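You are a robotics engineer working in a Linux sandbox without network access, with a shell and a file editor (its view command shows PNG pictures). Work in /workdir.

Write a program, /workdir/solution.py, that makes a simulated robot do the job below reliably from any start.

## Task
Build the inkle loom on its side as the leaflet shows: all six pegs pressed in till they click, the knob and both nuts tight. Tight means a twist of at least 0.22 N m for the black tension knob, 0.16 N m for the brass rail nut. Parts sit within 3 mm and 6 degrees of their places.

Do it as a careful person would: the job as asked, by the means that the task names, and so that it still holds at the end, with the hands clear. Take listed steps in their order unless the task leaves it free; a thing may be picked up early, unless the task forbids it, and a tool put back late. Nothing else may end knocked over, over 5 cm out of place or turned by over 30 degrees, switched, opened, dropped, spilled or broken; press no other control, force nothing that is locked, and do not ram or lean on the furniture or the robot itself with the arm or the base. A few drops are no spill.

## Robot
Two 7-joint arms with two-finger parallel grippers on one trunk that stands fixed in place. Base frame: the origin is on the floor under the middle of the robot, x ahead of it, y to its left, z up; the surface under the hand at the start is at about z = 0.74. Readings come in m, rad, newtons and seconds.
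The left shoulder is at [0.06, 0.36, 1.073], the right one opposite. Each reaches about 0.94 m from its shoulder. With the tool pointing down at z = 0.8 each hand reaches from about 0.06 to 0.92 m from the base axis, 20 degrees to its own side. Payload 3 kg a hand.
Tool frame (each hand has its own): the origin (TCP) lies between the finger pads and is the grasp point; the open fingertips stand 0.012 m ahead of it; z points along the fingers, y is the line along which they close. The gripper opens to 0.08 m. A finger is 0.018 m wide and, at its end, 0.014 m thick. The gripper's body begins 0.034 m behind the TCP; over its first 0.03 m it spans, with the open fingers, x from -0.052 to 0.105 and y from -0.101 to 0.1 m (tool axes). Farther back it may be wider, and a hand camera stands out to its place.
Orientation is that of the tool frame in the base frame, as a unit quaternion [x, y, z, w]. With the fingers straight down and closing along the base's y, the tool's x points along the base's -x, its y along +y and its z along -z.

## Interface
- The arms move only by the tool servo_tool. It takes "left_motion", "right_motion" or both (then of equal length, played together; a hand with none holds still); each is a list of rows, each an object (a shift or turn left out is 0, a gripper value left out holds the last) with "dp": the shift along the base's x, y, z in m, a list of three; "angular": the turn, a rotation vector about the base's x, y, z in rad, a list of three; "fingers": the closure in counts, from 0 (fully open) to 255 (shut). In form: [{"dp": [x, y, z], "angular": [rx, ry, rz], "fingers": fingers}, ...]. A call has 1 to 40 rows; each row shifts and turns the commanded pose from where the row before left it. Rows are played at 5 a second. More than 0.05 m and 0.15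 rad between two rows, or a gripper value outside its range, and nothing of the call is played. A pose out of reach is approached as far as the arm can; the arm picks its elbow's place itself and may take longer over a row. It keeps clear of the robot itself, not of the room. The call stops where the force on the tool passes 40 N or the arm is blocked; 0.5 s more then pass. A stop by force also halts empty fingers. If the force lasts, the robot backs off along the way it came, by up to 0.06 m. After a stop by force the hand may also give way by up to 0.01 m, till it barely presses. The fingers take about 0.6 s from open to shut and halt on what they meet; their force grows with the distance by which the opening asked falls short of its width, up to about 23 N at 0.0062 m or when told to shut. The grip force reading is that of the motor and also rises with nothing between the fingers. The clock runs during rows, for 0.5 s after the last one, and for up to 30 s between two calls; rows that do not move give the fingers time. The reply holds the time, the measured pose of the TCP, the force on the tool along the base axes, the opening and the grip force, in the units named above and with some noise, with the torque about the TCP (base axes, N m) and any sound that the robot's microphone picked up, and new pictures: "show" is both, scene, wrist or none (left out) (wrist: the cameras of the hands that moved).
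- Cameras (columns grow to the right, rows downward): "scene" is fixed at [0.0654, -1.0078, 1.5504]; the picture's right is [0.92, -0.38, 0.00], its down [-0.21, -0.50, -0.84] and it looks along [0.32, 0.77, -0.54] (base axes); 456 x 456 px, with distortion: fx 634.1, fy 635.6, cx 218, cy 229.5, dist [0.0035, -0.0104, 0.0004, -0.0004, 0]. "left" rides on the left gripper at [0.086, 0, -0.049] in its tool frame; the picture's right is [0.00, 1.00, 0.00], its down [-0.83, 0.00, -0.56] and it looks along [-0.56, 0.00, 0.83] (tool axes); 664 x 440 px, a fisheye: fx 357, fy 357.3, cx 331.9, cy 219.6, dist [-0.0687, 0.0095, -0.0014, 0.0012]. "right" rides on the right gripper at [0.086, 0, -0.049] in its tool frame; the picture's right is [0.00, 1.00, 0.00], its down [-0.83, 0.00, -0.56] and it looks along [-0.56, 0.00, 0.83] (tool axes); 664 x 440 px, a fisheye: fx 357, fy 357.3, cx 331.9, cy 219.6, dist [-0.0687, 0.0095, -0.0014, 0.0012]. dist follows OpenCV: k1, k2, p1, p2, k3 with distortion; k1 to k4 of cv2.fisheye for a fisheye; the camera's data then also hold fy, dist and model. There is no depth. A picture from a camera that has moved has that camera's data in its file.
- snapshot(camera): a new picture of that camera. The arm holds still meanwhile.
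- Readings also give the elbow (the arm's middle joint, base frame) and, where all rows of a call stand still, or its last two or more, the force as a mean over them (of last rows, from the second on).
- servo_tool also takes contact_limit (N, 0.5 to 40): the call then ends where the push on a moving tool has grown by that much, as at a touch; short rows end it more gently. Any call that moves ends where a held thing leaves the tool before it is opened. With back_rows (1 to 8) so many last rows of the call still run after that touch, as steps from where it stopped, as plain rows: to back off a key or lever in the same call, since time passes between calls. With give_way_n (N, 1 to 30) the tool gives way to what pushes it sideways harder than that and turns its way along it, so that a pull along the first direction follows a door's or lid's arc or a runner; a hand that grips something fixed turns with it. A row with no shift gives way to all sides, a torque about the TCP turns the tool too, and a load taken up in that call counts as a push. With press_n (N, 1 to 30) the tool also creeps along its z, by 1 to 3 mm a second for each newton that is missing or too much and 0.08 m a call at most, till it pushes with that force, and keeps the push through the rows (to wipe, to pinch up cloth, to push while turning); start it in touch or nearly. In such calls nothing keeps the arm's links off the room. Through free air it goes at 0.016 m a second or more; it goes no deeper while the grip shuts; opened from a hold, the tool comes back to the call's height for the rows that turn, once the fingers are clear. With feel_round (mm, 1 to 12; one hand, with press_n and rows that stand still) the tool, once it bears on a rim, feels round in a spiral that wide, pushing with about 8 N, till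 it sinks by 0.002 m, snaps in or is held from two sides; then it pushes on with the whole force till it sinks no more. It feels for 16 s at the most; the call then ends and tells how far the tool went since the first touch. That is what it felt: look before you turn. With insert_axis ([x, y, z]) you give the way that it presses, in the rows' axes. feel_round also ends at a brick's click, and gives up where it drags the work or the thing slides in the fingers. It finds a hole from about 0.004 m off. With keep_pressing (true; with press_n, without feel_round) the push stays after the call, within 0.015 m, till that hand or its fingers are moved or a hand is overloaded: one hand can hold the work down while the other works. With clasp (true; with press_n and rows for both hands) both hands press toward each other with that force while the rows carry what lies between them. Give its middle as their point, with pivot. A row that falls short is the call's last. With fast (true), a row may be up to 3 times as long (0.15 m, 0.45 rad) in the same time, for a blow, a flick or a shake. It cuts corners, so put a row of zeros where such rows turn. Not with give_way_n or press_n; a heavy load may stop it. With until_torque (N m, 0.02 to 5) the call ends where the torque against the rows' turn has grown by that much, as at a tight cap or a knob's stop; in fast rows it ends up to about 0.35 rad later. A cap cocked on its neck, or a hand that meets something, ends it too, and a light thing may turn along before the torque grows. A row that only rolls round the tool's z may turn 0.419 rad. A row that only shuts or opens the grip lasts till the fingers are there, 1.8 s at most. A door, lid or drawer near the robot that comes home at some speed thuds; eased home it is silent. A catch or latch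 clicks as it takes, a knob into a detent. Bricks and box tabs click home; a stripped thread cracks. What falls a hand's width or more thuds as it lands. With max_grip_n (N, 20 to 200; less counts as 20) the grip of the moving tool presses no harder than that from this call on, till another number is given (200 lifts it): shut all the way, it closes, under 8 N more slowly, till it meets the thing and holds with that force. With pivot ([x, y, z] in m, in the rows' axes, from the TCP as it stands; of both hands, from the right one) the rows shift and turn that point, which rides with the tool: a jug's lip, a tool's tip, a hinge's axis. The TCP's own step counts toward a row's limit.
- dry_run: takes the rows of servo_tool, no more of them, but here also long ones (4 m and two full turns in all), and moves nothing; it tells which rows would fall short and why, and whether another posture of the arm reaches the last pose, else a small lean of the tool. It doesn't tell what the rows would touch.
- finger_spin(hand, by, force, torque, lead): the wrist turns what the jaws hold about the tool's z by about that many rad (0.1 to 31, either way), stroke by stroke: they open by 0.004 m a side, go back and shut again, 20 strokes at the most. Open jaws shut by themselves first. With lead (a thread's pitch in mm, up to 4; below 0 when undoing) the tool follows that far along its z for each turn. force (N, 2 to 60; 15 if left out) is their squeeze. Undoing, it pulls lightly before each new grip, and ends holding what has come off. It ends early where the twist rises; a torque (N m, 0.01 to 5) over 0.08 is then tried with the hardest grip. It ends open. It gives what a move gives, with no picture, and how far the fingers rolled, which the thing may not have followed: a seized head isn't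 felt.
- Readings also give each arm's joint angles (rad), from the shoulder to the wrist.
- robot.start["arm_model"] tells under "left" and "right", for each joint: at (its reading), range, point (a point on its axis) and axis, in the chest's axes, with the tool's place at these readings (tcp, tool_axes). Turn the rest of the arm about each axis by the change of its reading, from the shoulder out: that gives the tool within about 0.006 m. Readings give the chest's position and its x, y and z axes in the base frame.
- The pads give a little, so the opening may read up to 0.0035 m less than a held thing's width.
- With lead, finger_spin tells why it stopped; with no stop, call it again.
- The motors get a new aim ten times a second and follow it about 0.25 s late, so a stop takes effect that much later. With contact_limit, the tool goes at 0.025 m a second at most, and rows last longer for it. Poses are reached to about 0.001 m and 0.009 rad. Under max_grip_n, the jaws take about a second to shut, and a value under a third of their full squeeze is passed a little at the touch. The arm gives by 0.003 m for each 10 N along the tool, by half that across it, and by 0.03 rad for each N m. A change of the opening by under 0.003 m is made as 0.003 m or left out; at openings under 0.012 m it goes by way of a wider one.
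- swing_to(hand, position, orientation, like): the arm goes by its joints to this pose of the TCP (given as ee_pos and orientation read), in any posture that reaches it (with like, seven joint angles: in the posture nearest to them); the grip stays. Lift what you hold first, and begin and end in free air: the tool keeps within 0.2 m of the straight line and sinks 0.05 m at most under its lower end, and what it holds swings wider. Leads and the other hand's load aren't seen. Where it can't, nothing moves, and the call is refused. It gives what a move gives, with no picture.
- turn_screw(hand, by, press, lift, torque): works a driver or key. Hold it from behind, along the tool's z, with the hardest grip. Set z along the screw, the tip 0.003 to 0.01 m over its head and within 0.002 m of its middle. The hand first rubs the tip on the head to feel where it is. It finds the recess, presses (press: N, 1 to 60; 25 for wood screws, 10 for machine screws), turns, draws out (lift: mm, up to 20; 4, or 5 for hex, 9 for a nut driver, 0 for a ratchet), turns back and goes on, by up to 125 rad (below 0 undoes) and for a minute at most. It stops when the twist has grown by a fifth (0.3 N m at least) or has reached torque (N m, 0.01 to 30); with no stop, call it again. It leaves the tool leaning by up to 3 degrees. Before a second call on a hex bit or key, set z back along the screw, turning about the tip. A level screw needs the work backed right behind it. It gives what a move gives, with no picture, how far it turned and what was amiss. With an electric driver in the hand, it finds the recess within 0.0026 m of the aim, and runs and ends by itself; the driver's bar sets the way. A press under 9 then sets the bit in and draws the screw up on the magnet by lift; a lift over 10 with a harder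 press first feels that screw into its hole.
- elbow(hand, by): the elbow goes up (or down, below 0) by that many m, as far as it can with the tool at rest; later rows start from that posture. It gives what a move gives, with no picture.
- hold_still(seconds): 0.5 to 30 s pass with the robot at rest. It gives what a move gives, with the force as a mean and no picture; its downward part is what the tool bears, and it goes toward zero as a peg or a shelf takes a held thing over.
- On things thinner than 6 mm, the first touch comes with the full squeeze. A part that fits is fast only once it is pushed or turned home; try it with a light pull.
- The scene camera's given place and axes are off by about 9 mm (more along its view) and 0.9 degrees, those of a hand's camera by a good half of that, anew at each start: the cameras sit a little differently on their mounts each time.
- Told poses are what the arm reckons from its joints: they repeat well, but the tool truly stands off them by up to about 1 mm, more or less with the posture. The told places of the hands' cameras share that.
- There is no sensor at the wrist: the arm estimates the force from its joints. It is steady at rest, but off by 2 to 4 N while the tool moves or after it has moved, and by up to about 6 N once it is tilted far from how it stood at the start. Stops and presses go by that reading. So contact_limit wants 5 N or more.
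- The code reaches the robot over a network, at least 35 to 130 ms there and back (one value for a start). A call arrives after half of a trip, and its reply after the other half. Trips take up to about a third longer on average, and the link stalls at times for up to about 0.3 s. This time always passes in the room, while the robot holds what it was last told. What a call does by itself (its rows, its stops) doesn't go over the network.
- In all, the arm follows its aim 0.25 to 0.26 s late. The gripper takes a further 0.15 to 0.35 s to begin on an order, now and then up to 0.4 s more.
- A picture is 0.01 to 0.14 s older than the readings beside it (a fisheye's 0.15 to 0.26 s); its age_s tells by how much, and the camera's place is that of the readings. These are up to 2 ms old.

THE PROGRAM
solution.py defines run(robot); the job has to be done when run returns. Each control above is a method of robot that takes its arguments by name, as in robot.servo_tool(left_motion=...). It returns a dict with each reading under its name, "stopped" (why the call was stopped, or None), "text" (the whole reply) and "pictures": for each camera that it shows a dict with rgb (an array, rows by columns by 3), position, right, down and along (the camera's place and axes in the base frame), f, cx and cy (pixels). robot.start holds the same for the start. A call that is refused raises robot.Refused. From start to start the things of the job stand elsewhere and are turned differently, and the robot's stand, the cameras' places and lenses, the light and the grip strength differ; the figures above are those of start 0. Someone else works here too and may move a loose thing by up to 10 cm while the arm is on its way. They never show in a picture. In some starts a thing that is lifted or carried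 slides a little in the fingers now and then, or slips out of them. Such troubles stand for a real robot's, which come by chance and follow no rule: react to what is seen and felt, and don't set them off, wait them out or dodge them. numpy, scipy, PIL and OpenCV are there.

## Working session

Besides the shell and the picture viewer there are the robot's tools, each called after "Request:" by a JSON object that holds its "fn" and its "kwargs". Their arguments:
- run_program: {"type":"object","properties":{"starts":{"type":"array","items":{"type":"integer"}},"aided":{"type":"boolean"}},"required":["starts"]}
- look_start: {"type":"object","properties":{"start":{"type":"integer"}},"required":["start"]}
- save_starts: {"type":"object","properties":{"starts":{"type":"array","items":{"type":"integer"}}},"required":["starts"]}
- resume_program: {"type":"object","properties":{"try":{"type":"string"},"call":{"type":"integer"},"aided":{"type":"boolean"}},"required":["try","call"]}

Start 0 reads:
t: 0.0
left_ee_pos: [0.6223, 0.2242, 1.0658]
left_orientation: [-0.001, 1.0, 0.0, 0.0]
left_wrist_force: [0.0, 0.0, 0.0]
left_torque: [0.0, 0.0, 0.0]
left_width: 0.0799
left_finger_force: 0.0
left_joint angles: [0.148, 0.096, 0.093, 1.962, -0.01, 1.084, 0.244]
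left_elbow: [0.1699, 0.3361, 1.3801]
right_ee_pos: [0.5215, -0.2352, 1.0839]
right_orientation: [0.0, 1.0, 0.0, 0.001]
right_wrist_force: [0.0, 0.0, 0.0]
right_torque: [0.0, 0.0, 0.0]
right_width: 0.0799
right_finger_force: 0.0
right_joint angles: [0.134, -0.22, 0.122, 2.281, 0.03, 1.079, 0.239]
right_elbow: [0.069, -0.3489, 1.399]
chest position: [-0.0, -0.0001, 1.073]
chest axes: [[1.0, 0.0004, 0.0], [-0.0004, 1.0, 0.0], [0.0, 0.0, 1.0]]
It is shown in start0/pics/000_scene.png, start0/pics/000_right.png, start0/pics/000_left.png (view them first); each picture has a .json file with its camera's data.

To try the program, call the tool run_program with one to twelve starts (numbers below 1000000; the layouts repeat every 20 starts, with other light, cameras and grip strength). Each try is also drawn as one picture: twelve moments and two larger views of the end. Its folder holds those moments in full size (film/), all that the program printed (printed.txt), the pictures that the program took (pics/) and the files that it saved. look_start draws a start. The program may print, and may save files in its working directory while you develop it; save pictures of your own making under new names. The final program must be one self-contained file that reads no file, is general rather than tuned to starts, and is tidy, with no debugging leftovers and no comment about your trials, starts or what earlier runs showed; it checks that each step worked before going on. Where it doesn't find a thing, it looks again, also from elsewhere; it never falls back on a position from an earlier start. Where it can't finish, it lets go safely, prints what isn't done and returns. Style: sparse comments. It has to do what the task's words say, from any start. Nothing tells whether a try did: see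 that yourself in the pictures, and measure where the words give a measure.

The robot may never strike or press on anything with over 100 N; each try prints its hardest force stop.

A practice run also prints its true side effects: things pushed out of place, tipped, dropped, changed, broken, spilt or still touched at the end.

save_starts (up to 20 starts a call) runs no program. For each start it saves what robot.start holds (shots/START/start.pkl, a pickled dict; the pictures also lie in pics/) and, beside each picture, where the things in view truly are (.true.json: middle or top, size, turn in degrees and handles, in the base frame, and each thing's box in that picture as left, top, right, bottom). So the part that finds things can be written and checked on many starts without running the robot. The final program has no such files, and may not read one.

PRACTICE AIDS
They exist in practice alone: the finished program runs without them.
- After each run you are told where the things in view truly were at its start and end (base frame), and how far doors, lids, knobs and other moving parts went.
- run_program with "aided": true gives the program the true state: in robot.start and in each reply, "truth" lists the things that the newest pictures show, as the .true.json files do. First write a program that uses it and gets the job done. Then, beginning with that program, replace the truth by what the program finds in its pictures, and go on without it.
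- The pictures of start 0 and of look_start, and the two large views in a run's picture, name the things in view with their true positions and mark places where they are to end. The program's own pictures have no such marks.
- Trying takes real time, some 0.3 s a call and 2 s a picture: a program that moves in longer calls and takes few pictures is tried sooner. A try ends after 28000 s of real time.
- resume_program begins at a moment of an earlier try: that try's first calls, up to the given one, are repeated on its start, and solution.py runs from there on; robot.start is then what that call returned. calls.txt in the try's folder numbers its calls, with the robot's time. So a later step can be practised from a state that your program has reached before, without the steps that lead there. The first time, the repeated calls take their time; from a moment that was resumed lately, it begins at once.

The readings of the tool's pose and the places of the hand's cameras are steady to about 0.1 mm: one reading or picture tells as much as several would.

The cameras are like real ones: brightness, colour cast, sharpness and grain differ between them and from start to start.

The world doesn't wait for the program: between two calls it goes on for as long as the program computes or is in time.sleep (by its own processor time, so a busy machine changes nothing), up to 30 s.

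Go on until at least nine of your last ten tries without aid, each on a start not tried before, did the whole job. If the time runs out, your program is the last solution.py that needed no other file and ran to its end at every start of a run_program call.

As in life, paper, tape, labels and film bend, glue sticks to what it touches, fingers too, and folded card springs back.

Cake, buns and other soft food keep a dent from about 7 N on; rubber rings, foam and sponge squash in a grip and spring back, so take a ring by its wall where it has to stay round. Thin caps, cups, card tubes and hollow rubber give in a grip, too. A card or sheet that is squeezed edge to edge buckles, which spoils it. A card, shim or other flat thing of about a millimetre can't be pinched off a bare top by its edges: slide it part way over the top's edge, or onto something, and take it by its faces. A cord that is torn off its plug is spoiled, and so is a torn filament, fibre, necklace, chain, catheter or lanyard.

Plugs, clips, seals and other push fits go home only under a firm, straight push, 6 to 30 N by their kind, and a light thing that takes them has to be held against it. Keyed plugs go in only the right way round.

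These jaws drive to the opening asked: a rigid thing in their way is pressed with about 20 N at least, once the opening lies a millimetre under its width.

```bash
cd /workdir; ls -laR . | head -50; for f in start0/pics/*.json; do echo $f; cat $f; echo; done; nproc; free -g; python3 -V; pip list 2>/dev/null
```

```text
.:
total 16
drwxr-xr-x  4 agent agent 4096 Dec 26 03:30 .
drwxr-xr-x 22 root  root  4096 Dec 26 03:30 ..
drwxr-xr-x  2 agent agent 4096 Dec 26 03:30 pics
drwxr-xr-x  3 agent agent 4096 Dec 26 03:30 start0

./pics:
total 8
drwxr-xr-x 2 agent agent 4096 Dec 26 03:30 .
drwxr-xr-x 4 agent agent 4096 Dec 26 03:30 ..

./start0:
total 12
drwxr-xr-x 3 agent agent 4096 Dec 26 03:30 .
drwxr-xr-x 4 agent agent 4096 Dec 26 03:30 ..
drwxr-xr-x 2 agent agent 4096 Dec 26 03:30 pics

./start0/pics:
total 1084
drwxr-xr-x 2 agent agent   4096 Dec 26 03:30 .
drwxr-xr-x 3 agent agent   4096 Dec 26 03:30 ..
-rw-r--r-- 1 agent agent    272 Jan  1  1970 000_left.json
-rw-r--r-- 1 agent agent 376826 Jan  1  1970 000_left.png
-rw-r--r-- 1 agent agent    272 Jan  1  1970 000_right.json
-rw-r--r-- 1 agent agent 410258 Jan  1  1970 000_right.png
-rw-r--r-- 1 agent agent    276 Jan  1  1970 000_scene.json
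-rw-r--r-- 1 agent agent 296247 Jan  1  1970 000_scene.png
start0/pics/000_left.json
{"position": [0.5369, 0.2241, 1.1147], "right": [-0.0007, 1.0, -0.0011], "down": [0.827, 0.0011, 0.5623], "along": [0.5623, -0.0005, -0.827], "f": 357.0, "cx": 331.9, "cy": 219.6, "fy": 357.3, "dist": [-0.0687, 0.0095, -0.0014, 0.0012], "model": "fisheye", "age_s": 0.247}
start0/pics/000_right.json
{"position": [0.4358, -0.2348, 1.1329], "right": [-0.0, 1.0, -0.0009], "down": [0.8261, 0.0006, 0.5635], "along": [0.5635, -0.0007, -0.8261], "f": 357.0, "cx": 331.9, "cy": 219.6, "fy": 357.3, "dist": [-0.0687, 0.0095, -0.0014, 0.0012], "model": "fisheye", "age_s": 0.242}
start0/pics/000_scene.json
{"position": [0.0654, -1.0078, 1.5504], "right": [0.923, -0.3848, 0.0], "down": [-0.2096, -0.5028, -0.8386], "along": [0.3227, 0.774, -0.5448], "f": 634.1, "cx": 218.0, "cy": 229.5, "fy": 635.6, "dist": [0.0035, -0.0104, 0.0004, -0.0004, 0], "model": "radial", "age_s": 0.044}
2
               total        used        free      shared  buff/cache   available
Mem:               3           0           3           0           0           3
Swap:              0           0           0
Python 3.13.15
```

View /workdir/start0/pics/000_scene.png

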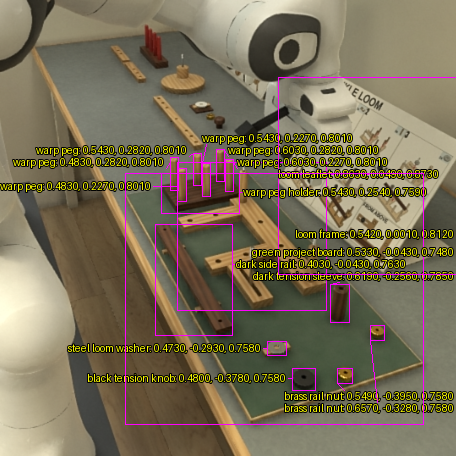

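View /workdir/start0/pics/000_right.png

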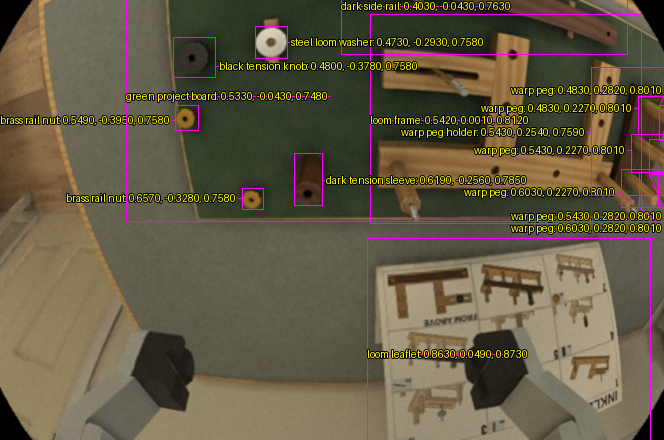

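View /workdir/start0/pics/000_left.png

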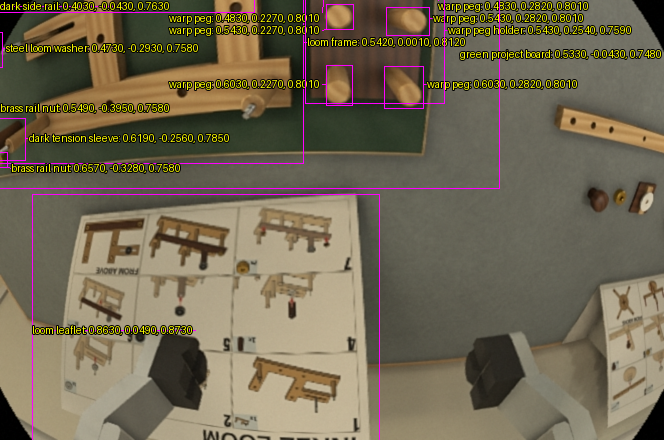

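Request:
{"fn": "save_starts", "kwargs": {"starts": [0,1,2,3,4,5,6,7,8,9,10,11,12,13,14,15,16,17,18,19]}}

```text
shots/0: start.pkl, pics/000_scene.true.json, pics/000_right.true.json, pics/000_left.true.json
shots/1: start.pkl, pics/000_scene.true.json, pics/000_right.true.json, pics/000_left.true.json
shots/2: start.pkl, pics/000_scene.true.json, pics/000_right.true.json, pics/000_left.true.json
shots/3: start.pkl, pics/000_scene.true.json, pics/000_right.true.json, pics/000_left.true.json
shots/4: start.pkl, pics/000_scene.true.json, pics/000_right.true.json, pics/000_left.true.json
shots/5: start.pkl, pics/000_scene.true.json, pics/000_right.true.json, pics/000_left.true.json
shots/6: start.pkl, pics/000_scene.true.json, pics/000_right.true.json, pics/000_left.true.json
shots/7: start.pkl, pics/000_scene.true.json, pics/000_right.true.json, pics/000_left.true.json
shots/8: start.pkl, pics/000_scene.true.json, pics/000_right.true.json, pics/000_left.true.json
shots/9: start.pkl, pics/000_scene.true.json, pics/000_right.true.json, pics/000_left.true.json
shots/10: start.pkl, pics/000_scene.true.json, pics/000_right.true.json, pics/000_left.true.json
shots/11: start.pkl, pics/000_scene.true.json, pics/000_right.true.json, pics/000_left.true.json
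shots/12: start.pkl, pics/000_scene.true.json, pics/000_right.true.json, pics/000_left.true.json
shots/13: start.pkl, pics/000_scene.true.json, pics/000_right.true.json, pics/000_left.true.json
shots/14: start.pkl, pics/000_scene.true.json, pics/000_right.true.json, pics/000_left.true.json
shots/15: start.pkl, pics/000_scene.true.json, pics/000_right.true.json, pics/000_left.true.json
shots/16: start.pkl, pics/000_scene.true.json, pics/000_right.true.json, pics/000_left.true.json
shots/17: start.pkl, pics/000_scene.true.json, pics/000_right.true.json, pics/000_left.true.json
shots/18: start.pkl, pics/000_scene.true.json, pics/000_right.true.json, pics/000_left.true.json
shots/19: start.pkl, pics/000_scene.true.json, pics/000_right.true.json, pics/000_left.true.json
```

Request:
{"fn": "look_start", "kwargs": {"start": 1}}

```text
t: 0.0
left_ee_pos: [0.4399, 0.3651, 1.094]
left_orientation: [0.001, 1.0, 0.0, -0.001]
left_wrist_force: [0.0, 0.0, 0.0]
left_torque: [0.0, 0.0, 0.0]
left_width: 0.0799
left_finger_force: 0.0
left_joint angles: [0.017, -0.538, -0.026, 2.539, -0.016, 1.141, 0.0]
left_elbow: [-0.0309, 0.3641, 1.3872]
right_ee_pos: [0.5306, -0.089, 1.0396]
right_orientation: [-0.001, 1.0, 0.0, 0.001]
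right_wrist_force: [0.0, 0.0, 0.0]
right_torque: [0.0, 0.0, 0.0]
right_width: 0.0799
right_finger_force: 0.1
right_joint angles: [0.311, 0.017, 0.213, 2.133, -0.005, 0.99, 0.525]
right_elbow: [0.1369, -0.3169, 1.3878]
chest position: [0.0001, -0.0001, 1.073]
chest axes: [[1.0, 0.0004, 0.0], [-0.0004, 1.0, 0.0], [0.0, 0.0, 1.0]]
pictures: runs/002_start1/pics/000_scene.png, runs/002_start1/pics/000_right.png, runs/002_start1/pics/000_left.png
```

```bash
cd /workdir; ls shots/0/pics; cat shots/0/pics/000_scene.true.json | python3 -m json.tool --compact | head -c 6000; echo; python3 -c "
import pickle
s=pickle.load(open('shots/0/start.pkl','rb'))
for k,v in s.items():
    if k=='pictures':
        for c,p in v.items(): print(c,{a:(b if a!='rgb' else b.shape) for a,b in p.items()})
    else: print(k,repr(v))
"; python3 -c "
import cv2,scipy,numpy,PIL; print(cv2.__version__,scipy.__version__,numpy.__version__,PIL.__version__)"
```

```text
000_left.json
000_left.png
000_left.true.json
000_right.json
000_right.png
000_right.true.json
000_scene.json
000_scene.png
000_scene.true.json
{"time_s":0.0,"things":[{"name":"loom frame","centre":[0.542,0.001,0.812],"size":[0.36,0.192,0.123],"yaw":90.0,"tilt":0,"foot_top_z":[0.75,0.873],"box":[177,162,326,310]},{"name":"steel loom washer","centre":[0.473,-0.293,0.758],"size":[0.032,0.032,0.003],"yaw":-90.0,"tilt":0,"foot_top_z":[0.757,0.76],"box":[267,341,286,355]},{"name":"dark tension sleeve","centre":[0.619,-0.256,0.785],"size":[0.028,0.028,0.07],"yaw":100.0,"tilt":0,"foot_top_z":[0.75,0.82],"box":[330,284,349,322]},{"name":"dark side rail","centre":[0.403,-0.043,0.763],"size":[0.36,0.032,0.012],"yaw":-90.0,"tilt":0,"foot_top_z":[0.757,0.769],"box":[155,224,232,335]},{"name":"warp peg","centre":[0.483,0.282,0.801],"size":[0.019,0.019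,0.091],"yaw":-90.0,"tilt":0,"foot_top_z":[0.756,0.847],"box":[170,157,178,190]},{"name":"warp peg","centre":[0.483,0.227,0.801],"size":[0.019,0.019,0.091],"yaw":-90.0,"tilt":0,"foot_top_z":[0.756,0.847],"box":[177,168,186,201]},{"name":"warp peg","centre":[0.543,0.282,0.801],"size":[0.019,0.019,0.091],"yaw":-90.0,"tilt":0,"foot_top_z":[0.756,0.847],"box":[193,153,201,185]},{"name":"warp peg","centre":[0.543,0.227,0.801],"size":[0.019,0.019,0.091],"yaw":-90.0,"tilt":0,"foot_top_z":[0.756,0.847],"box":[202,163,210,196]},{"name":"warp peg","centre":[0.603,0.282,0.801],"size":[0.019,0.019,0.091],"yaw":-90.0,"tilt":0,"foot_top_z":[0.756,0.847],"box":[216,149,224,181]},{"name":"warp peg","centre":[0.603,0.227,0.801],"size":[0.019,0.019,0.091],"yaw":-90.0,"tilt":0,"foot_top_z":[0.756,0.847],"box":[225,159,233,191]},{"name":"black tension knob","centre":[0.48,-0.378,0.758],"size":[0.038,0.038,0.017],"yaw":-90.0,"tilt":0,"foot_top_z":[0.75,0.767],"box":[292,368,315,390]},{"name":"brass rail nut","centre":[0.549,-0.395,0.758],"size":[0.024,0.024,0.017],"yaw":-108.0,"tilt":0,"foot_top_z":[0.75,0.767],"box":[337,368,352,383]},{"name":"brass rail nut","centre":[0.657,-0.328,0.758],"size":[0.024,0.024,0.017],"yaw":-97.0,"tilt":0,"foot_top_z":[0.75,0.767],"box":[370,325,384,340]},{"name":"warp peg holder","centre":[0.543,0.254,0.759],"size":[0.105,0.17,0.018],"yaw":-90.0,"tilt":0,"foot_top_z":[0.75,0.768],"box":[161,173,239,213]},{"name":"loom leaflet","centre":[0.863,0.049,0.873],"size":[0.42,0.193,0.265],"yaw":-86.0,"tilt":0,"foot_top_z":[0.74,1.005],"box":[278,77,458,274]},{"name":"green project board","centre":[0.533,-0.043,0.748],"size":[0.74,0.33,0.017],"yaw":-90.0,"tilt":0,"foot_top_z":[0.74,0.757],"box":[125,173,423,424]}]}

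stopped None
text 't: 0.0\nleft_ee_pos: [0.6223, 0.2242, 1.0658]\nleft_orientation: [-0.001, 1.0, 0.0, 0.0]\nleft_wrist_force: [0.0, 0.0, 0.0]\nleft_torque: [0.0, 0.0, 0.0]\nleft_width: 0.0799\nleft_finger_force: 0.0\nleft_joint angles: [0.148, 0.096, 0.093, 1.962, -0.01, 1.084, 0.244]\nleft_elbow: [0.1699, 0.3361, 1.3801]\nright_ee_pos: [0.5215, -0.2352, 1.0839]\nright_orientation: [0.0, 1.0, 0.0, 0.001]\nright_wrist_force: [0.0, 0.0, 0.0]\nright_torque: [0.0, 0.0, 0.0]\nright_width: 0.0799\nright_finger_force: 0.0\nright_joint angles: [0.134, -0.22, 0.122, 2.281, 0.03, 1.079, 0.239]\nright_elbow: [0.069, -0.3489, 1.399]\nchest position: [-0.0, -0.0001, 1.073]\nchest axes: [[1.0, 0.0004, 0.0], [-0.0004, 1.0, 0.0], [0.0, 0.0, 1.0]]'
t 0.0
left_ee_pos [0.6223, 0.2242, 1.0658]
left_orientation [-0.001, 1.0, 0.0, 0.0]
left_wrist_force [0.0, 0.0, 0.0]
left_torque [0.0, 0.0, 0.0]
left_width 0.0799
left_finger_force 0.0
left_joint angles [0.148, 0.096, 0.093, 1.962, -0.01, 1.084, 0.244]
left_elbow [0.1699, 0.3361, 1.3801]
right_ee_pos [0.5215, -0.2352, 1.0839]
right_orientation [0.0, 1.0, 0.0, 0.001]
right_wrist_force [0.0, 0.0, 0.0]
right_torque [0.0, 0.0, 0.0]
right_width 0.0799
right_finger_force 0.0
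right_joint angles [0.134, -0.22, 0.122, 2.281, 0.03, 1.079, 0.239]
right_elbow [0.069, -0.3489, 1.399]
chest position [-0.0, -0.0001, 1.073]
chest axes [[1.0, 0.0004, 0.0], [-0.0004, 1.0, 0.0], [0.0, 0.0, 1.0]]
scene {'position': array([ 0.0654, -1.0078,  1.5504]), 'right': array([ 0.923 , -0.3848,  0.    ]), 'down': array([-0.2096, -0.5028, -0.8386]), 'along': array([ 0.3227,  0.774 , -0.5448]), 'f': 634.1, 'cx': 218.0, 'cy': 229.5, 'fy': 635.6, 'dist': array([ 0.0035, -0.0104,  0.0004, -0.0004,  0.    ]), 'model': 'radial', 'age_s': 0.044, 'rgb': (456, 456, 3)}
right {'position': array([ 0.4358, -0.2348,  1.1329]), 'right': array([-0.e+00,  1.e+00, -9.e-04]), 'down': array([8.261e-01, 6.000e-04, 5.635e-01]), 'along': array([ 5.635e-01, -7.000e-04, -8.261e-01]), 'f': 357.0, 'cx': 331.9, 'cy': 219.6, 'fy': 357.3, 'dist': array([-0.0687,  0.0095, -0.0014,  0.0012]), 'model': 'fisheye', 'age_s': 0.242, 'rgb': (440, 664, 3)}
left {'position': array([0.5369, 0.2241, 1.1147]), 'right': array([-7.0e-04,  1.0e+00, -1.1e-03]), 'down': array([0.827 , 0.0011, 0.5623]), 'along': array([ 5.623e-01, -5.000e-04, -8.270e-01]), 'f': 357.0, 'cx': 331.9, 'cy': 219.6, 'fy': 357.3, 'dist': array([-0.0687,  0.0095, -0.0014,  0.0012]), 'model': 'fisheye', 'age_s': 0.247, 'rgb': (440, 664, 3)}
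arm_model {'left': {'at': [0.14818, 0.09669, 0.0918, 1.96158, -0.01012, 1.08402, 0.24522], 'range': [[-2.86234, 2.86234], [-1.72788, 1.72788], [-2.86234, 2.86234], [0.10472, 3.03687], [-2.86234, 2.86234], [-0.57596, 3.12414], [-3.64774, 2.07694]], 'point': [[0.06, 0.36, 0.0], [0.06, 0.36, 0.0], [0.0902, 0.3555, 0.3145], [0.1699, 0.3359, 0.3066], [0.5369, 0.2454, 0.1998], [0.5369, 0.2454, 0.1998], [0.6222, 0.2241, 0.0928]], 'axis': [[0.0, 0.0, -1.0], [0.1476, 0.989, 0.0], [-0.0955, 0.0142, -0.9953], [0.2372, 0.9714, -0.0089], [-0.8575, 0.2137, 0.468], [0.2418, 0.9703, 0.0], [0.0003, -0.0001, 1.0]], 'slides': [False, False, False, False, False, False, False], 'tcp': [0.6222, 0.2241, -0.0072], 'tool_axes': [[-1.0, -0.0009, 0.0003], [-0.0009, 1.0, 0.0001], [-0.0003, 0.0001, -1.0]]}, 'right': {'at': [0.13456, -0.22044, 0.1227, 2.28132, 0.03019, 1.07792, 0.23981], 'range': [[-2.86234, 2.86234], [-1.72788, 1.72788], [-2.86234, 2.86234], [0.10472, 3.03687], [-2.86234, 2.86234], [-0.57596, 3.12414], [-3.64774, 2.07694]], 'point': [[0.06, -0.36, 0.0], [0.06, -0.36, 0.0], [-0.0085, -0.3693, 0.3084], [0.0694, -0.3485, 0.3263], [0.4354, -0.2564, 0.2177], [0.4354, -0.2564, 0.2177], [0.521, -0.2355, 0.1108]], 'axis': [[0.0, 0.0, 1.0], [-0.1341, 0.991, 0.0], [-0.2166, -0.0293, 0.9758], [-0.2514, 0.9675, -0.0267], [0.8564, 0.2095, -0.472], [-0.2377, 0.9713, -0.0001], [0.0013, 0.0002, -1.0]], 'slides': [False, False, False, False, False, False, False], 'tcp': [0.5212, -0.2355, 0.0108], 'tool_axes': [[-1.0, -0.0001, -0.0013], [-0.0001, 1.0, 0.0002], [0.0013, 0.0002, -1.0]]}}
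4.12.0 1.16.1 2.3.5 12.3.0
```

View /workdir/runs/002_start1/pics/000_scene.png

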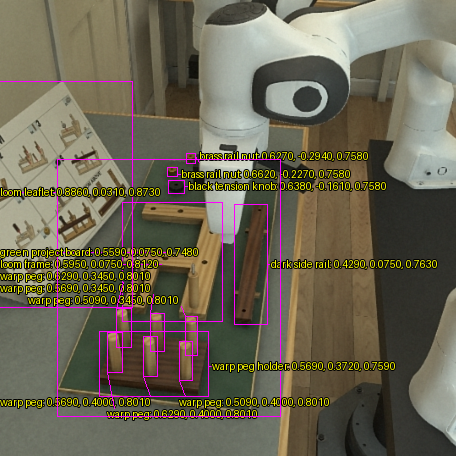

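```bash
cd /workdir; mkdir -p dev; cat > dev/tab.py <<'E'
import json,pickle,numpy as np,cv2
ims={'scene':[],'left':[],'right':[]}
for s in range(20):
    st=pickle.load(open(f'shots/{s}/start.pkl','rb'))
    th={}
    for c in ims:
        ims[c].append(st['pictures'][c]['rgb'][:,:,::-1].copy())
        cv2.putText(ims[c][-1],str(s),(5,25),0,0.9,(0,255,255),2)
        for t in json.load(open(f'shots/{s}/pics/000_{c}.true.json'))['things']:
            th[(t['name'],tuple(t['centre']))]=t
    print('==',s,'scene',st['pictures']['scene']['position'],'L',st['left_ee_pos'],'R',st['right_ee_pos'], st['chest position'])
    for k,t in sorted(th.items()):
        if t['name']=='warp peg': continue
        print('   ',t['name'],t['centre'],t['size'],t['yaw'],t['foot_top_z'])
for c in ims:
    a=ims[c]
    n=5 if c=='scene' else 3
    if c=='scene':
        for k in range(2):
            b=[cv2.resize(x,(456,456)) for x in a[k*10:k*10+10]]+[np.zeros((456,456,3),np.uint8)]*2
            cv2.imwrite(f'dev/m_{c}{k}.png',np.vstack([np.hstack(b[i*4:i*4+4]) for i in range(3)]))
E
python3 dev/tab.py
```

```text
== 0 scene [ 0.0654 -1.0078  1.5504] L [0.6223, 0.2242, 1.0658] R [0.5215, -0.2352, 1.0839] [-0.0, -0.0001, 1.073]
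    black tension knob [0.48, -0.378, 0.758] [0.038, 0.038, 0.017] -90.0 [0.75, 0.767]
    brass rail nut [0.549, -0.395, 0.758] [0.024, 0.024, 0.017] -108.0 [0.75, 0.767]
    brass rail nut [0.657, -0.328, 0.758] [0.024, 0.024, 0.017] -97.0 [0.75, 0.767]
    dark side rail [0.403, -0.043, 0.763] [0.36, 0.032, 0.012] -90.0 [0.757, 0.769]
    dark tension sleeve [0.619, -0.256, 0.785] [0.028, 0.028, 0.07] 100.0 [0.75, 0.82]
    green project board [0.533, -0.043, 0.748] [0.74, 0.33, 0.017] -90.0 [0.74, 0.757]
    loom frame [0.542, 0.001, 0.812] [0.36, 0.192, 0.123] 90.0 [0.75, 0.873]
    loom leaflet [0.863, 0.049, 0.873] [0.42, 0.193, 0.265] -86.0 [0.74, 1.005]
    steel loom washer [0.473, -0.293, 0.758] [0.032, 0.032, 0.003] -90.0 [0.757, 0.76]
    warp peg holder [0.543, 0.254, 0.759] [0.105, 0.17, 0.018] -90.0 [0.75, 0.768]
== 1 scene [0.3614 1.0761 1.6271] L [0.4399, 0.3651, 1.094] R [0.5306, -0.089, 1.0396] [0.0001, -0.0001, 1.073]
    black tension knob [0.638, -0.161, 0.758] [0.038, 0.038, 0.017] 97.0 [0.75, 0.767]
    brass rail nut [0.627, -0.294, 0.758] [0.024, 0.024, 0.017] -167.0 [0.75, 0.767]
    brass rail nut [0.662, -0.227, 0.758] [0.024, 0.024, 0.017] 104.0 [0.75, 0.767]
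    dark side rail [0.429, 0.075, 0.763] [0.36, 0.032, 0.012] -90.0 [0.757, 0.769]
    dark tension sleeve [0.479, -0.279, 0.785] [0.028, 0.028, 0.07] -62.0 [0.75, 0.82]
    green project board [0.559, 0.075, 0.748] [0.74, 0.33, 0.017] -90.0 [0.74, 0.757]
    loom frame [0.595, 0.075, 0.812] [0.36, 0.192, 0.123] -90.0 [0.75, 0.873]
    loom leaflet [0.886, 0.031, 0.873] [0.42, 0.193, 0.265] -102.0 [0.74, 1.005]
    steel loom washer [0.5, -0.175, 0.758] [0.032, 0.032, 0.003] -90.0 [0.757, 0.76]
    warp peg holder [0.569, 0.372, 0.759] [0.105, 0.17, 0.018] -90.0 [0.75, 0.768]
== 2 scene [ 0.1791 -0.7227  1.4423] L [0.4704, 0.3374, 1.0242] R [0.553, -0.1508, 1.0728] [-0.0, 0.0002, 1.073]
    black tension knob [0.558, -0.295, 0.758] [0.038, 0.038, 0.017] 124.0 [0.75, 0.767]
    brass rail nut [0.528, -0.37, 0.752] [0.024, 0.024, 0.017] 3.0 [0.735, 0.768]
    brass rail nut [0.563, -0.224, 0.758] [0.024, 0.024, 0.017] 22.0 [0.75, 0.767]
    dark side rail [0.272, 0.159, 0.76] [0.36, 0.032, 0.012] 95.0 [0.74, 0.78]
    dark tension sleeve [0.396, -0.336, 0.785] [0.028, 0.028, 0.07] -175.0 [0.75, 0.82]
    green project board [0.435, 0.027, 0.748] [0.74, 0.33, 0.017] -90.0 [0.74, 0.757]
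    loom frame [0.492, 0.011, 0.812] [0.36, 0.192, 0.123] -78.0 [0.75, 0.873]
    loom leaflet [0.752, -0.083, 0.873] [0.42, 0.193, 0.265] -91.0 [0.74, 1.005]
    steel loom washer [0.375, -0.223, 0.758] [0.032, 0.032, 0.003] -90.0 [0.757, 0.76]
    warp peg holder [0.445, 0.324, 0.759] [0.105, 0.17, 0.018] -90.0 [0.75, 0.768]
== 3 scene [0.2236 0.8316 1.2707] L [0.4723, 0.3444, 1.0614] R [0.5749, -0.0385, 1.0646] [-0.0001, -0.0001, 1.0729]
    black tension knob [0.501, -0.197, 0.758] [0.038, 0.038, 0.017] -3.0 [0.75, 0.767]
    brass rail nut [0.385, -0.335, 0.748] [0.024, 0.024, 0.017] 14.0 [0.74, 0.757]
    brass rail nut [0.397, -0.225, 0.758] [0.024, 0.024, 0.017] -45.0 [0.75, 0.767]
    dark side rail [0.286, 0.138, 0.762] [0.36, 0.032, 0.012] -99.0 [0.75, 0.774]
    dark tension sleeve [0.567, -0.288, 0.785] [0.028, 0.028, 0.07] -22.0 [0.75, 0.82]
    green project board [0.432, 0.073, 0.748] [0.74, 0.33, 0.017] -88.0 [0.74, 0.757]
    loom frame [0.468, 0.074, 0.812] [0.36, 0.192, 0.123] -88.0 [0.75, 0.873]
    loom leaflet [0.765, 0.1, 0.873] [0.42, 0.193, 0.265] -96.0 [0.74, 1.005]
    steel loom washer [0.379, -0.178, 0.758] [0.032, 0.032, 0.003] -88.0 [0.757, 0.76]
    warp peg holder [0.433, 0.371, 0.759] [0.105, 0.17, 0.018] -88.0 [0.75, 0.768]
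== 4 scene [-0.1473  0.8446  2.2249] L [0.4898, 0.4193, 1.0455] R [0.6674, -0.1118, 1.0216] [-0.0001, 0.0001, 1.073]
    black tension knob [0.654, -0.212, 0.758] [0.038, 0.038, 0.017] 119.0 [0.75, 0.767]
    brass rail nut [0.541, -0.157, 0.758] [0.024, 0.024, 0.017] 88.0 [0.75, 0.767]
    brass rail nut [0.676, -0.147, 0.758] [0.024, 0.024, 0.017] 100.0 [0.75, 0.767]
    dark side rail [0.385, -0.001, 0.762] [0.36, 0.032, 0.012] 80.0 [0.75, 0.775]
    dark tension sleeve [0.482, -0.287, 0.754] [0.028, 0.028, 0.07] 179.0 [0.737, 0.77]
    green project board [0.535, 0.127, 0.748] [0.74, 0.33, 0.017] -90.0 [0.74, 0.757]
    loom frame [0.571, 0.127, 0.812] [0.36, 0.192, 0.123] -90.0 [0.75, 0.873]
    loom leaflet [0.888, 0.129, 0.873] [0.42, 0.193, 0.265] -92.0 [0.74, 1.005]
    steel loom washer [0.475, -0.123, 0.758] [0.032, 0.032, 0.003] -90.0 [0.757, 0.76]
    warp peg holder [0.545, 0.424, 0.759] [0.105, 0.17, 0.018] -90.0 [0.75, 0.768]
== 5 scene [0.2721 0.9925 1.5184] L [0.5059, 0.1611, 1.0306] R [0.5097, -0.1769, 0.9996] [0.0001, 0.0003, 1.073]
    black tension knob [0.408, -0.456, 0.75] [0.038, 0.038, 0.017] -32.0 [0.738, 0.763]
    brass rail nut [0.366, -0.381, 0.758] [0.024, 0.024, 0.017] 111.0 [0.75, 0.767]
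    brass rail nut [0.541, -0.283, 0.758] [0.024, 0.024, 0.017] 12.0 [0.75, 0.767]
    dark side rail [0.329, -0.022, 0.763] [0.36, 0.032, 0.012] 85.0 [0.757, 0.769]
    dark tension sleeve [0.502, -0.341, 0.785] [0.028, 0.028, 0.07] -38.0 [0.75, 0.82]
    green project board [0.435, -0.073, 0.748] [0.74, 0.33, 0.017] -90.0 [0.74, 0.757]
    loom frame [0.471, -0.073, 0.812] [0.36, 0.192, 0.123] -90.0 [0.75, 0.873]
    loom leaflet [0.781, -0.051, 0.873] [0.42, 0.193, 0.265] -101.0 [0.74, 1.005]
    steel loom washer [0.375, -0.323, 0.758] [0.032, 0.032, 0.003] -90.0 [0.757, 0.76]
    warp peg holder [0.445, 0.225, 0.759] [0.105, 0.17, 0.018] -90.0 [0.75, 0.768]
== 6 scene [0.0107 0.6405 1.4397] L [0.5346, 0.339, 1.0657] R [0.668, -0.1088, 1.0458] [0.0001, 0.0, 1.073]
    black tension knob [0.359, -0.237, 0.758] [0.038, 0.038, 0.017] 178.0 [0.75, 0.767]
    brass rail nut [0.355, -0.307, 0.748] [0.024, 0.024, 0.017] -63.0 [0.74, 0.757]
    brass rail nut [0.424, -0.157, 0.758] [0.024, 0.024, 0.017] 46.0 [0.75, 0.767]
    dark side rail [0.26, 0.058, 0.752] [0.36, 0.032, 0.012] -89.0 [0.74, 0.765]
    dark tension sleeve [0.579, -0.223, 0.785] [0.028, 0.028, 0.07] 172.0 [0.75, 0.82]
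    green project board [0.435, 0.077, 0.748] [0.74, 0.33, 0.017] -90.0 [0.74, 0.757]
    loom frame [0.468, 0.061, 0.812] [0.36, 0.192, 0.123] 91.0 [0.75, 0.873]
    loom leaflet [0.777, 0.036, 0.873] [0.42, 0.193, 0.265] -94.0 [0.74, 1.005]
    steel loom washer [0.375, -0.173, 0.758] [0.032, 0.032, 0.003] -90.0 [0.757, 0.76]
    warp peg holder [0.445, 0.374, 0.759] [0.105, 0.17, 0.018] -90.0 [0.75, 0.768]
== 7 scene [0.0708 0.6793 1.4737] L [0.5519, 0.422, 1.0494] R [0.4068, -0.0475, 1.0817] [0.0001, -0.0002, 1.073]
    black tension knob [0.486, -0.183, 0.758] [0.038, 0.038, 0.017] -71.0 [0.75, 0.767]
    brass rail nut [0.418, -0.318, 0.748] [0.024, 0.024, 0.017] 56.0 [0.74, 0.757]
    brass rail nut [0.569, -0.151, 0.758] [0.024, 0.024, 0.017] -87.0 [0.75, 0.767]
    dark side rail [0.296, 0.07, 0.763] [0.36, 0.032, 0.012] -91.0 [0.757, 0.769]
    dark tension sleeve [0.558, -0.207, 0.785] [0.028, 0.028, 0.07] 148.0 [0.75, 0.82]
    green project board [0.426, 0.068, 0.748] [0.74, 0.33, 0.017] -91.0 [0.74, 0.757]
    loom frame [0.462, 0.067, 0.812] [0.36, 0.192, 0.123] -91.0 [0.75, 0.873]
    loom leaflet [0.738, 0.002, 0.873] [0.42, 0.193, 0.265] -97.0 [0.74, 1.005]
    steel loom washer [0.362, -0.181, 0.758] [0.032, 0.032, 0.003] -91.0 [0.757, 0.76]
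    warp peg holder [0.441, 0.365, 0.759] [0.105, 0.17, 0.018] -91.0 [0.75, 0.768]
== 8 scene [0.0831 0.0788 1.7761] L [0.5208, 0.3937, 1.001] R [0.5243, -0.1342, 1.0087] [-0.0002, 0.0001, 1.073]
    black tension knob [0.403, -0.285, 0.758] [0.038, 0.038, 0.017] 97.0 [0.75, 0.767]
    brass rail nut [0.517, -0.322, 0.758] [0.024, 0.024, 0.017] -142.0 [0.75, 0.767]
    brass rail nut [0.563, -0.207, 0.758] [0.024, 0.024, 0.017] -72.0 [0.75, 0.767]
    dark side rail [0.296, 0.026, 0.763] [0.36, 0.032, 0.012] -91.0 [0.757, 0.769]
    dark tension sleeve [0.548, -0.273, 0.785] [0.028, 0.028, 0.07] 143.0 [0.75, 0.82]
    green project board [0.426, 0.025, 0.748] [0.74, 0.33, 0.017] -91.0 [0.74, 0.757]
    loom frame [0.462, 0.024, 0.812] [0.36, 0.192, 0.123] -91.0 [0.75, 0.873]
    steel loom washer [0.364, -0.225, 0.758] [0.032, 0.032, 0.003] -91.0 [0.757, 0.76]
    swift knob [0.64, 0.667, 0.757] [0.034, 0.034, 0.034] -90.0 [0.74, 0.774]
    warp peg holder [0.439, 0.322, 0.759] [0.105, 0.17, 0.018] -91.0 [0.75, 0.768]
== 9 scene [ 0.2805 -1.0859  1.6404] L [0.5461, 0.2242, 1.0754] R [0.5042, -0.1906, 1.0395] [-0.0002, 0.0, 1.073]
    black tension knob [0.472, -0.467, 0.748] [0.038, 0.038, 0.017] 18.0 [0.74, 0.757]
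    brass rail nut [0.481, -0.351, 0.758] [0.024, 0.024, 0.017] -13.0 [0.75, 0.767]
    brass rail nut [0.547, -0.368, 0.758] [0.024, 0.024, 0.017] -83.0 [0.75, 0.767]
    dark side rail [0.376, 0.192, 0.759] [0.36, 0.032, 0.012] -88.0 [0.748, 0.769]
    dark tension sleeve [0.579, -0.423, 0.785] [0.028, 0.028, 0.07] -97.0 [0.75, 0.82]
    green project board [0.492, -0.075, 0.748] [0.74, 0.33, 0.017] -89.0 [0.74, 0.757]
    loom frame [0.542, -0.087, 0.812] [0.36, 0.192, 0.123] 81.0 [0.75, 0.873]
    loom leaflet [0.837, -0.067, 0.873] [0.42, 0.193, 0.265] -73.0 [0.74, 1.005]
    steel loom washer [0.436, -0.326, 0.758] [0.032, 0.032, 0.003] -89.0 [0.757, 0.76]
    warp peg holder [0.498, 0.222, 0.759] [0.105, 0.17, 0.018] -89.0 [0.75, 0.768]
== 10 scene [0.1822 1.0828 1.3132] L [0.5212, 0.2134, 1.0153] R [0.4988, -0.1836, 1.0656] [0.0001, 0.0001, 1.0729]
    black tension knob [0.553, -0.264, 0.758] [0.038, 0.038, 0.017] 63.0 [0.75, 0.767]
    brass rail nut [0.493, -0.361, 0.758] [0.024, 0.024, 0.017] 6.0 [0.75, 0.767]
    brass rail nut [0.557, -0.398, 0.758] [0.024, 0.024, 0.017] -14.0 [0.75, 0.767]
    dark side rail [0.342, -0.027, 0.763] [0.36, 0.032, 0.012] -91.0 [0.757, 0.769]
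    dark tension sleeve [0.615, -0.334, 0.785] [0.028, 0.028, 0.07] 96.0 [0.75, 0.82]
    green project board [0.472, -0.029, 0.748] [0.74, 0.33, 0.017] -91.0 [0.74, 0.757]
    loom frame [0.532, -0.023, 0.812] [0.36, 0.192, 0.123] -102.0 [0.75, 0.873]
    loom leaflet [0.816, -0.006, 0.873] [0.42, 0.193, 0.265] -92.0 [0.74, 1.005]
    steel loom washer [0.408, -0.278, 0.758] [0.032, 0.032, 0.003] -91.0 [0.757, 0.76]
    warp peg holder [0.487, 0.268, 0.759] [0.105, 0.17, 0.018] -91.0 [0.75, 0.768]
== 11 scene [ 0.164  -0.8227  1.4126] L [0.5875, 0.2664, 1.0987] R [0.5871, -0.2189, 1.0782] [-0.0, 0.0001, 1.0731]
    black tension knob [0.468, -0.458, 0.75] [0.038, 0.038, 0.017] 4.0 [0.739, 0.762]
    brass rail nut [0.522, -0.346, 0.758] [0.024, 0.024, 0.017] -164.0 [0.75, 0.767]
    brass rail nut [0.607, -0.415, 0.758] [0.024, 0.024, 0.017] -155.0 [0.75, 0.767]
    dark side rail [0.315, -0.023, 0.754] [0.36, 0.032, 0.012] -90.0 [0.74, 0.768]
    dark tension sleeve [0.626, -0.165, 0.785] [0.028, 0.028, 0.07] -106.0 [0.75, 0.82]
    green project board [0.485, -0.073, 0.748] [0.74, 0.33, 0.017] -90.0 [0.74, 0.757]
    loom frame [0.492, -0.076, 0.812] [0.36, 0.192, 0.123] -87.0 [0.75, 0.873]
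    loom leaflet [0.797, -0.109, 0.873] [0.42, 0.193, 0.265] -91.0 [0.74, 1.005]
    steel loom washer [0.425, -0.323, 0.758] [0.032, 0.032, 0.003] -90.0 [0.757, 0.76]
    warp peg holder [0.495, 0.225, 0.759] [0.105, 0.17, 0.018] -90.0 [0.75, 0.768]
== 12 scene [ 0.2077 -0.0386  1.8   ] L [0.498, 0.3304, 0.9956] R [0.67, -0.1882, 1.016] [0.0001, -0.0002, 1.0729]
    black tension knob [0.495, -0.273, 0.758] [0.038, 0.038, 0.017] -90.0 [0.75, 0.767]
    brass rail nut [0.42, -0.319, 0.758] [0.024, 0.024, 0.017] -96.0 [0.75, 0.767]
    brass rail nut [0.567, -0.323, 0.758] [0.024, 0.024, 0.017] 81.0 [0.75, 0.767]
    dark side rail [0.308, 0.172, 0.752] [0.36, 0.032, 0.012] -89.0 [0.74, 0.764]
    dark tension sleeve [0.63, -0.354, 0.785] [0.028, 0.028, 0.07] -112.0 [0.75, 0.82]
    green project board [0.485, -0.023, 0.748] [0.74, 0.33, 0.017] -90.0 [0.74, 0.757]
    loom frame [0.555, -0.054, 0.812] [0.36, 0.192, 0.123] 95.0 [0.75, 0.873]
    loom leaflet [0.837, -0.027, 0.873] [0.42, 0.193, 0.265] -92.0 [0.74, 1.005]
    steel loom washer [0.425, -0.273, 0.758] [0.032, 0.032, 0.003] -90.0 [0.757, 0.76]
    warp peg holder [0.495, 0.274, 0.759] [0.105, 0.17, 0.018] -90.0 [0.75, 0.768]
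== 13 scene [0.0825 0.9384 1.5386] L [0.6158, 0.271, 1.0254] R [0.5825, -0.2217, 1.0003] [-0.0, -0.0002, 1.0731]
    black tension knob [0.519, -0.406, 0.753] [0.038, 0.038, 0.017] 28.0 [0.733, 0.773]
    brass rail nut [0.531, -0.345, 0.758] [0.024, 0.024, 0.017] -132.0 [0.75, 0.767]
    brass rail nut [0.642, -0.417, 0.752] [0.024, 0.024, 0.017] -174.0 [0.738, 0.766]
    dark side rail [0.405, -0.023, 0.763] [0.36, 0.032, 0.012] -90.0 [0.757, 0.769]
    dark tension sleeve [0.661, -0.294, 0.785] [0.028, 0.028, 0.07] 80.0 [0.75, 0.82]
    green project board [0.535, -0.023, 0.748] [0.74, 0.33, 0.017] -90.0 [0.74, 0.757]
    loom frame [0.571, -0.023, 0.812] [0.36, 0.192, 0.123] -90.0 [0.75, 0.873]
    loom leaflet [0.873, 0.058, 0.873] [0.42, 0.193, 0.265] -85.0 [0.74, 1.005]
    steel loom washer [0.475, -0.273, 0.758] [0.032, 0.032, 0.003] -90.0 [0.757, 0.76]
    warp peg holder [0.545, 0.274, 0.759] [0.105, 0.17, 0.018] -90.0 [0.75, 0.768]
== 14 scene [0.278 0.677 1.397] L [0.5015, 0.1813, 1.0895] R [0.5514, -0.2852, 1.0969] [0.0, 0.0, 1.073]
    black tension knob [0.649, -0.294, 0.758] [0.038, 0.038, 0.017] 103.0 [0.75, 0.767]
    brass rail nut [0.578, -0.37, 0.758] [0.024, 0.024, 0.017] -145.0 [0.75, 0.767]
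    brass rail nut [0.695, -0.417, 0.752] [0.024, 0.024, 0.017] -175.0 [0.735, 0.768]
    dark side rail [0.419, -0.264, 0.752] [0.36, 0.032, 0.012] -89.0 [0.74, 0.765]
    dark tension sleeve [0.717, -0.315, 0.785] [0.028, 0.028, 0.07] 39.0 [0.75, 0.82]
    green project board [0.587, -0.025, 0.748] [0.74, 0.33, 0.017] -89.0 [0.74, 0.757]
    loom frame [0.623, -0.024, 0.812] [0.36, 0.192, 0.123] -89.0 [0.75, 0.873]
    steel loom washer [0.533, -0.276, 0.758] [0.032, 0.032, 0.003] -89.0 [0.757, 0.76]
    warp peg holder [0.591, 0.272, 0.759] [0.105, 0.17, 0.018] -89.0 [0.75, 0.768]
== 15 scene [ 0.1945 -0.6609  1.4338] L [0.5425, 0.3556, 1.0164] R [0.4061, -0.0628, 1.0738] [0.0001, -0.0, 1.0731]
    black tension knob [0.483, -0.244, 0.758] [0.038, 0.038, 0.017] 156.0 [0.75, 0.767]
    brass rail nut [0.48, -0.298, 0.758] [0.024, 0.024, 0.017] -76.0 [0.75, 0.767]
    brass rail nut [0.54, -0.286, 0.758] [0.024, 0.024, 0.017] 102.0 [0.75, 0.767]
    dark side rail [0.288, 0.103, 0.763] [0.36, 0.032, 0.012] -92.0 [0.757, 0.769]
    dark tension sleeve [0.352, 0.055, 0.785] [0.028, 0.028, 0.07] 93.0 [0.75, 0.82]
    green project board [0.439, 0.065, 0.748] [0.74, 0.33, 0.017] -89.0 [0.74, 0.757]
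    loom frame [0.475, 0.066, 0.812] [0.36, 0.192, 0.123] -89.0 [0.75, 0.873]
    loom leaflet [0.741, -0.029, 0.873] [0.42, 0.193, 0.265] -92.0 [0.74, 1.005]
    steel loom washer [0.385, -0.186, 0.758] [0.032, 0.032, 0.003] -89.0 [0.757, 0.76]
    warp peg holder [0.442, 0.363, 0.759] [0.105, 0.17, 0.018] -89.0 [0.75, 0.768]
== 16 scene [-0.2574 -1.213   1.8004] L [0.4857, 0.2163, 1.0573] R [0.6235, -0.1897, 1.0166] [-0.0, 0.0001, 1.073]
    black tension knob [0.516, -0.372, 0.758] [0.038, 0.038, 0.017] -70.0 [0.75, 0.767]
    brass rail nut [0.638, -0.365, 0.758] [0.024, 0.024, 0.017] -56.0 [0.75, 0.767]
    brass rail nut [0.663, -0.416, 0.748] [0.024, 0.024, 0.017] -116.0 [0.74, 0.757]
    dark side rail [0.468, 0.26, 0.758] [0.36, 0.032, 0.012] 94.0 [0.748, 0.769]
    dark tension sleeve [0.585, -0.338, 0.785] [0.028, 0.028, 0.07] 107.0 [0.75, 0.82]
    green project board [0.585, -0.023, 0.748] [0.74, 0.33, 0.017] -90.0 [0.74, 0.757]
    loom frame [0.656, -0.002, 0.812] [0.36, 0.192, 0.123] 81.0 [0.75, 0.873]
    loom leaflet [0.909, 0.023, 0.873] [0.42, 0.193, 0.265] -87.0 [0.74, 1.005]
    steel loom washer [0.525, -0.273, 0.758] [0.032, 0.032, 0.003] -90.0 [0.757, 0.76]
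    warp peg holder [0.595, 0.274, 0.759] [0.105, 0.17, 0.018] -90.0 [0.75, 0.768]
== 17 scene [ 0.1471 -0.0157  1.7696] L [0.5532, 0.2859, 1.0592] R [0.5382, -0.2703, 1.004] [0.0, 0.0, 1.0731]
    black tension knob [0.421, -0.373, 0.758] [0.038, 0.038, 0.017] -180.0 [0.75, 0.767]
    brass rail nut [0.572, -0.385, 0.758] [0.024, 0.024, 0.017] 148.0 [0.75, 0.767]
    brass rail nut [0.606, -0.263, 0.758] [0.024, 0.024, 0.017] 146.0 [0.75, 0.767]
    dark side rail [0.351, -0.035, 0.763] [0.36, 0.032, 0.012] -92.0 [0.757, 0.769]
    dark tension sleeve [0.499, -0.254, 0.785] [0.028, 0.028, 0.07] 103.0 [0.75, 0.82]
    green project board [0.481, -0.039, 0.748] [0.74, 0.33, 0.017] -92.0 [0.74, 0.757]
    loom frame [0.517, -0.04, 0.812] [0.36, 0.192, 0.123] -92.0 [0.75, 0.873]
    loom leaflet [0.827, 0.058, 0.873] [0.42, 0.193, 0.265] -99.0 [0.74, 1.005]
    steel loom washer [0.412, -0.287, 0.758] [0.032, 0.032, 0.003] -92.0 [0.757, 0.76]
    warp peg holder [0.5, 0.258, 0.759] [0.105, 0.17, 0.018] -92.0 [0.75, 0.768]
== 18 scene [0.2122 0.6333 1.3761] L [0.6616, 0.1971, 1.0254] R [0.5752, -0.3304, 1.025] [-0.0, -0.0, 1.073]
    black tension knob [0.567, -0.464, 0.753] [0.038, 0.038, 0.017] -77.0 [0.734, 0.772]
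    brass rail nut [0.479, -0.426, 0.758] [0.024, 0.024, 0.017] -163.0 [0.75, 0.767]
    brass rail nut [0.5, -0.335, 0.758] [0.024, 0.024, 0.017] -16.0 [0.75, 0.767]
    dark side rail [0.352, -0.073, 0.763] [0.36, 0.032, 0.012] -92.0 [0.757, 0.769]
    dark tension sleeve [0.59, -0.312, 0.785] [0.028, 0.028, 0.07] -54.0 [0.75, 0.82]
    green project board [0.482, -0.078, 0.748] [0.74, 0.33, 0.017] -92.0 [0.74, 0.757]
    loom frame [0.518, -0.08, 0.812] [0.36, 0.192, 0.123] -92.0 [0.75, 0.873]
    loom leaflet [0.786, 0.019, 0.873] [0.42, 0.193, 0.265] -91.0 [0.74, 1.005]
    steel loom washer [0.412, -0.326, 0.758] [0.032, 0.032, 0.003] -92.0 [0.757, 0.76]
    warp peg holder [0.503, 0.219, 0.759] [0.105, 0.17, 0.018] -92.0 [0.75, 0.768]
== 19 scene [ 0.0093 -0.6939  1.4106] L [0.5095, 0.1819, 1.0578] R [0.5556, -0.2757, 1.0869] [0.0001, 0.0001, 1.0732]
    black tension knob [0.596, -0.417, 0.748] [0.038, 0.038, 0.017] -179.0 [0.74, 0.757]
    brass rail nut [0.416, -0.426, 0.748] [0.024, 0.024, 0.017] -146.0 [0.74, 0.757]
    brass rail nut [0.576, -0.356, 0.758] [0.024, 0.024, 0.017] -154.0 [0.75, 0.767]
    dark side rail [0.361, -0.047, 0.763] [0.36, 0.032, 0.012] 81.0 [0.757, 0.769]
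    dark tension sleeve [0.487, -0.285, 0.785] [0.028, 0.028, 0.07] -76.0 [0.75, 0.82]
    green project board [0.485, -0.023, 0.748] [0.74, 0.33, 0.017] -90.0 [0.74, 0.757]
    loom frame [0.521, -0.023, 0.812] [0.36, 0.192, 0.123] -90.0 [0.75, 0.873]
    loom leaflet [0.806, -0.146, 0.873] [0.42, 0.193, 0.265] -82.0 [0.74, 1.005]
    steel loom washer [0.425, -0.273, 0.758] [0.032, 0.032, 0.003] -90.0 [0.757, 0.76]
    warp peg holder [0.495, 0.274, 0.759] [0.105, 0.17, 0.018] -90.0 [0.75, 0.768]
```

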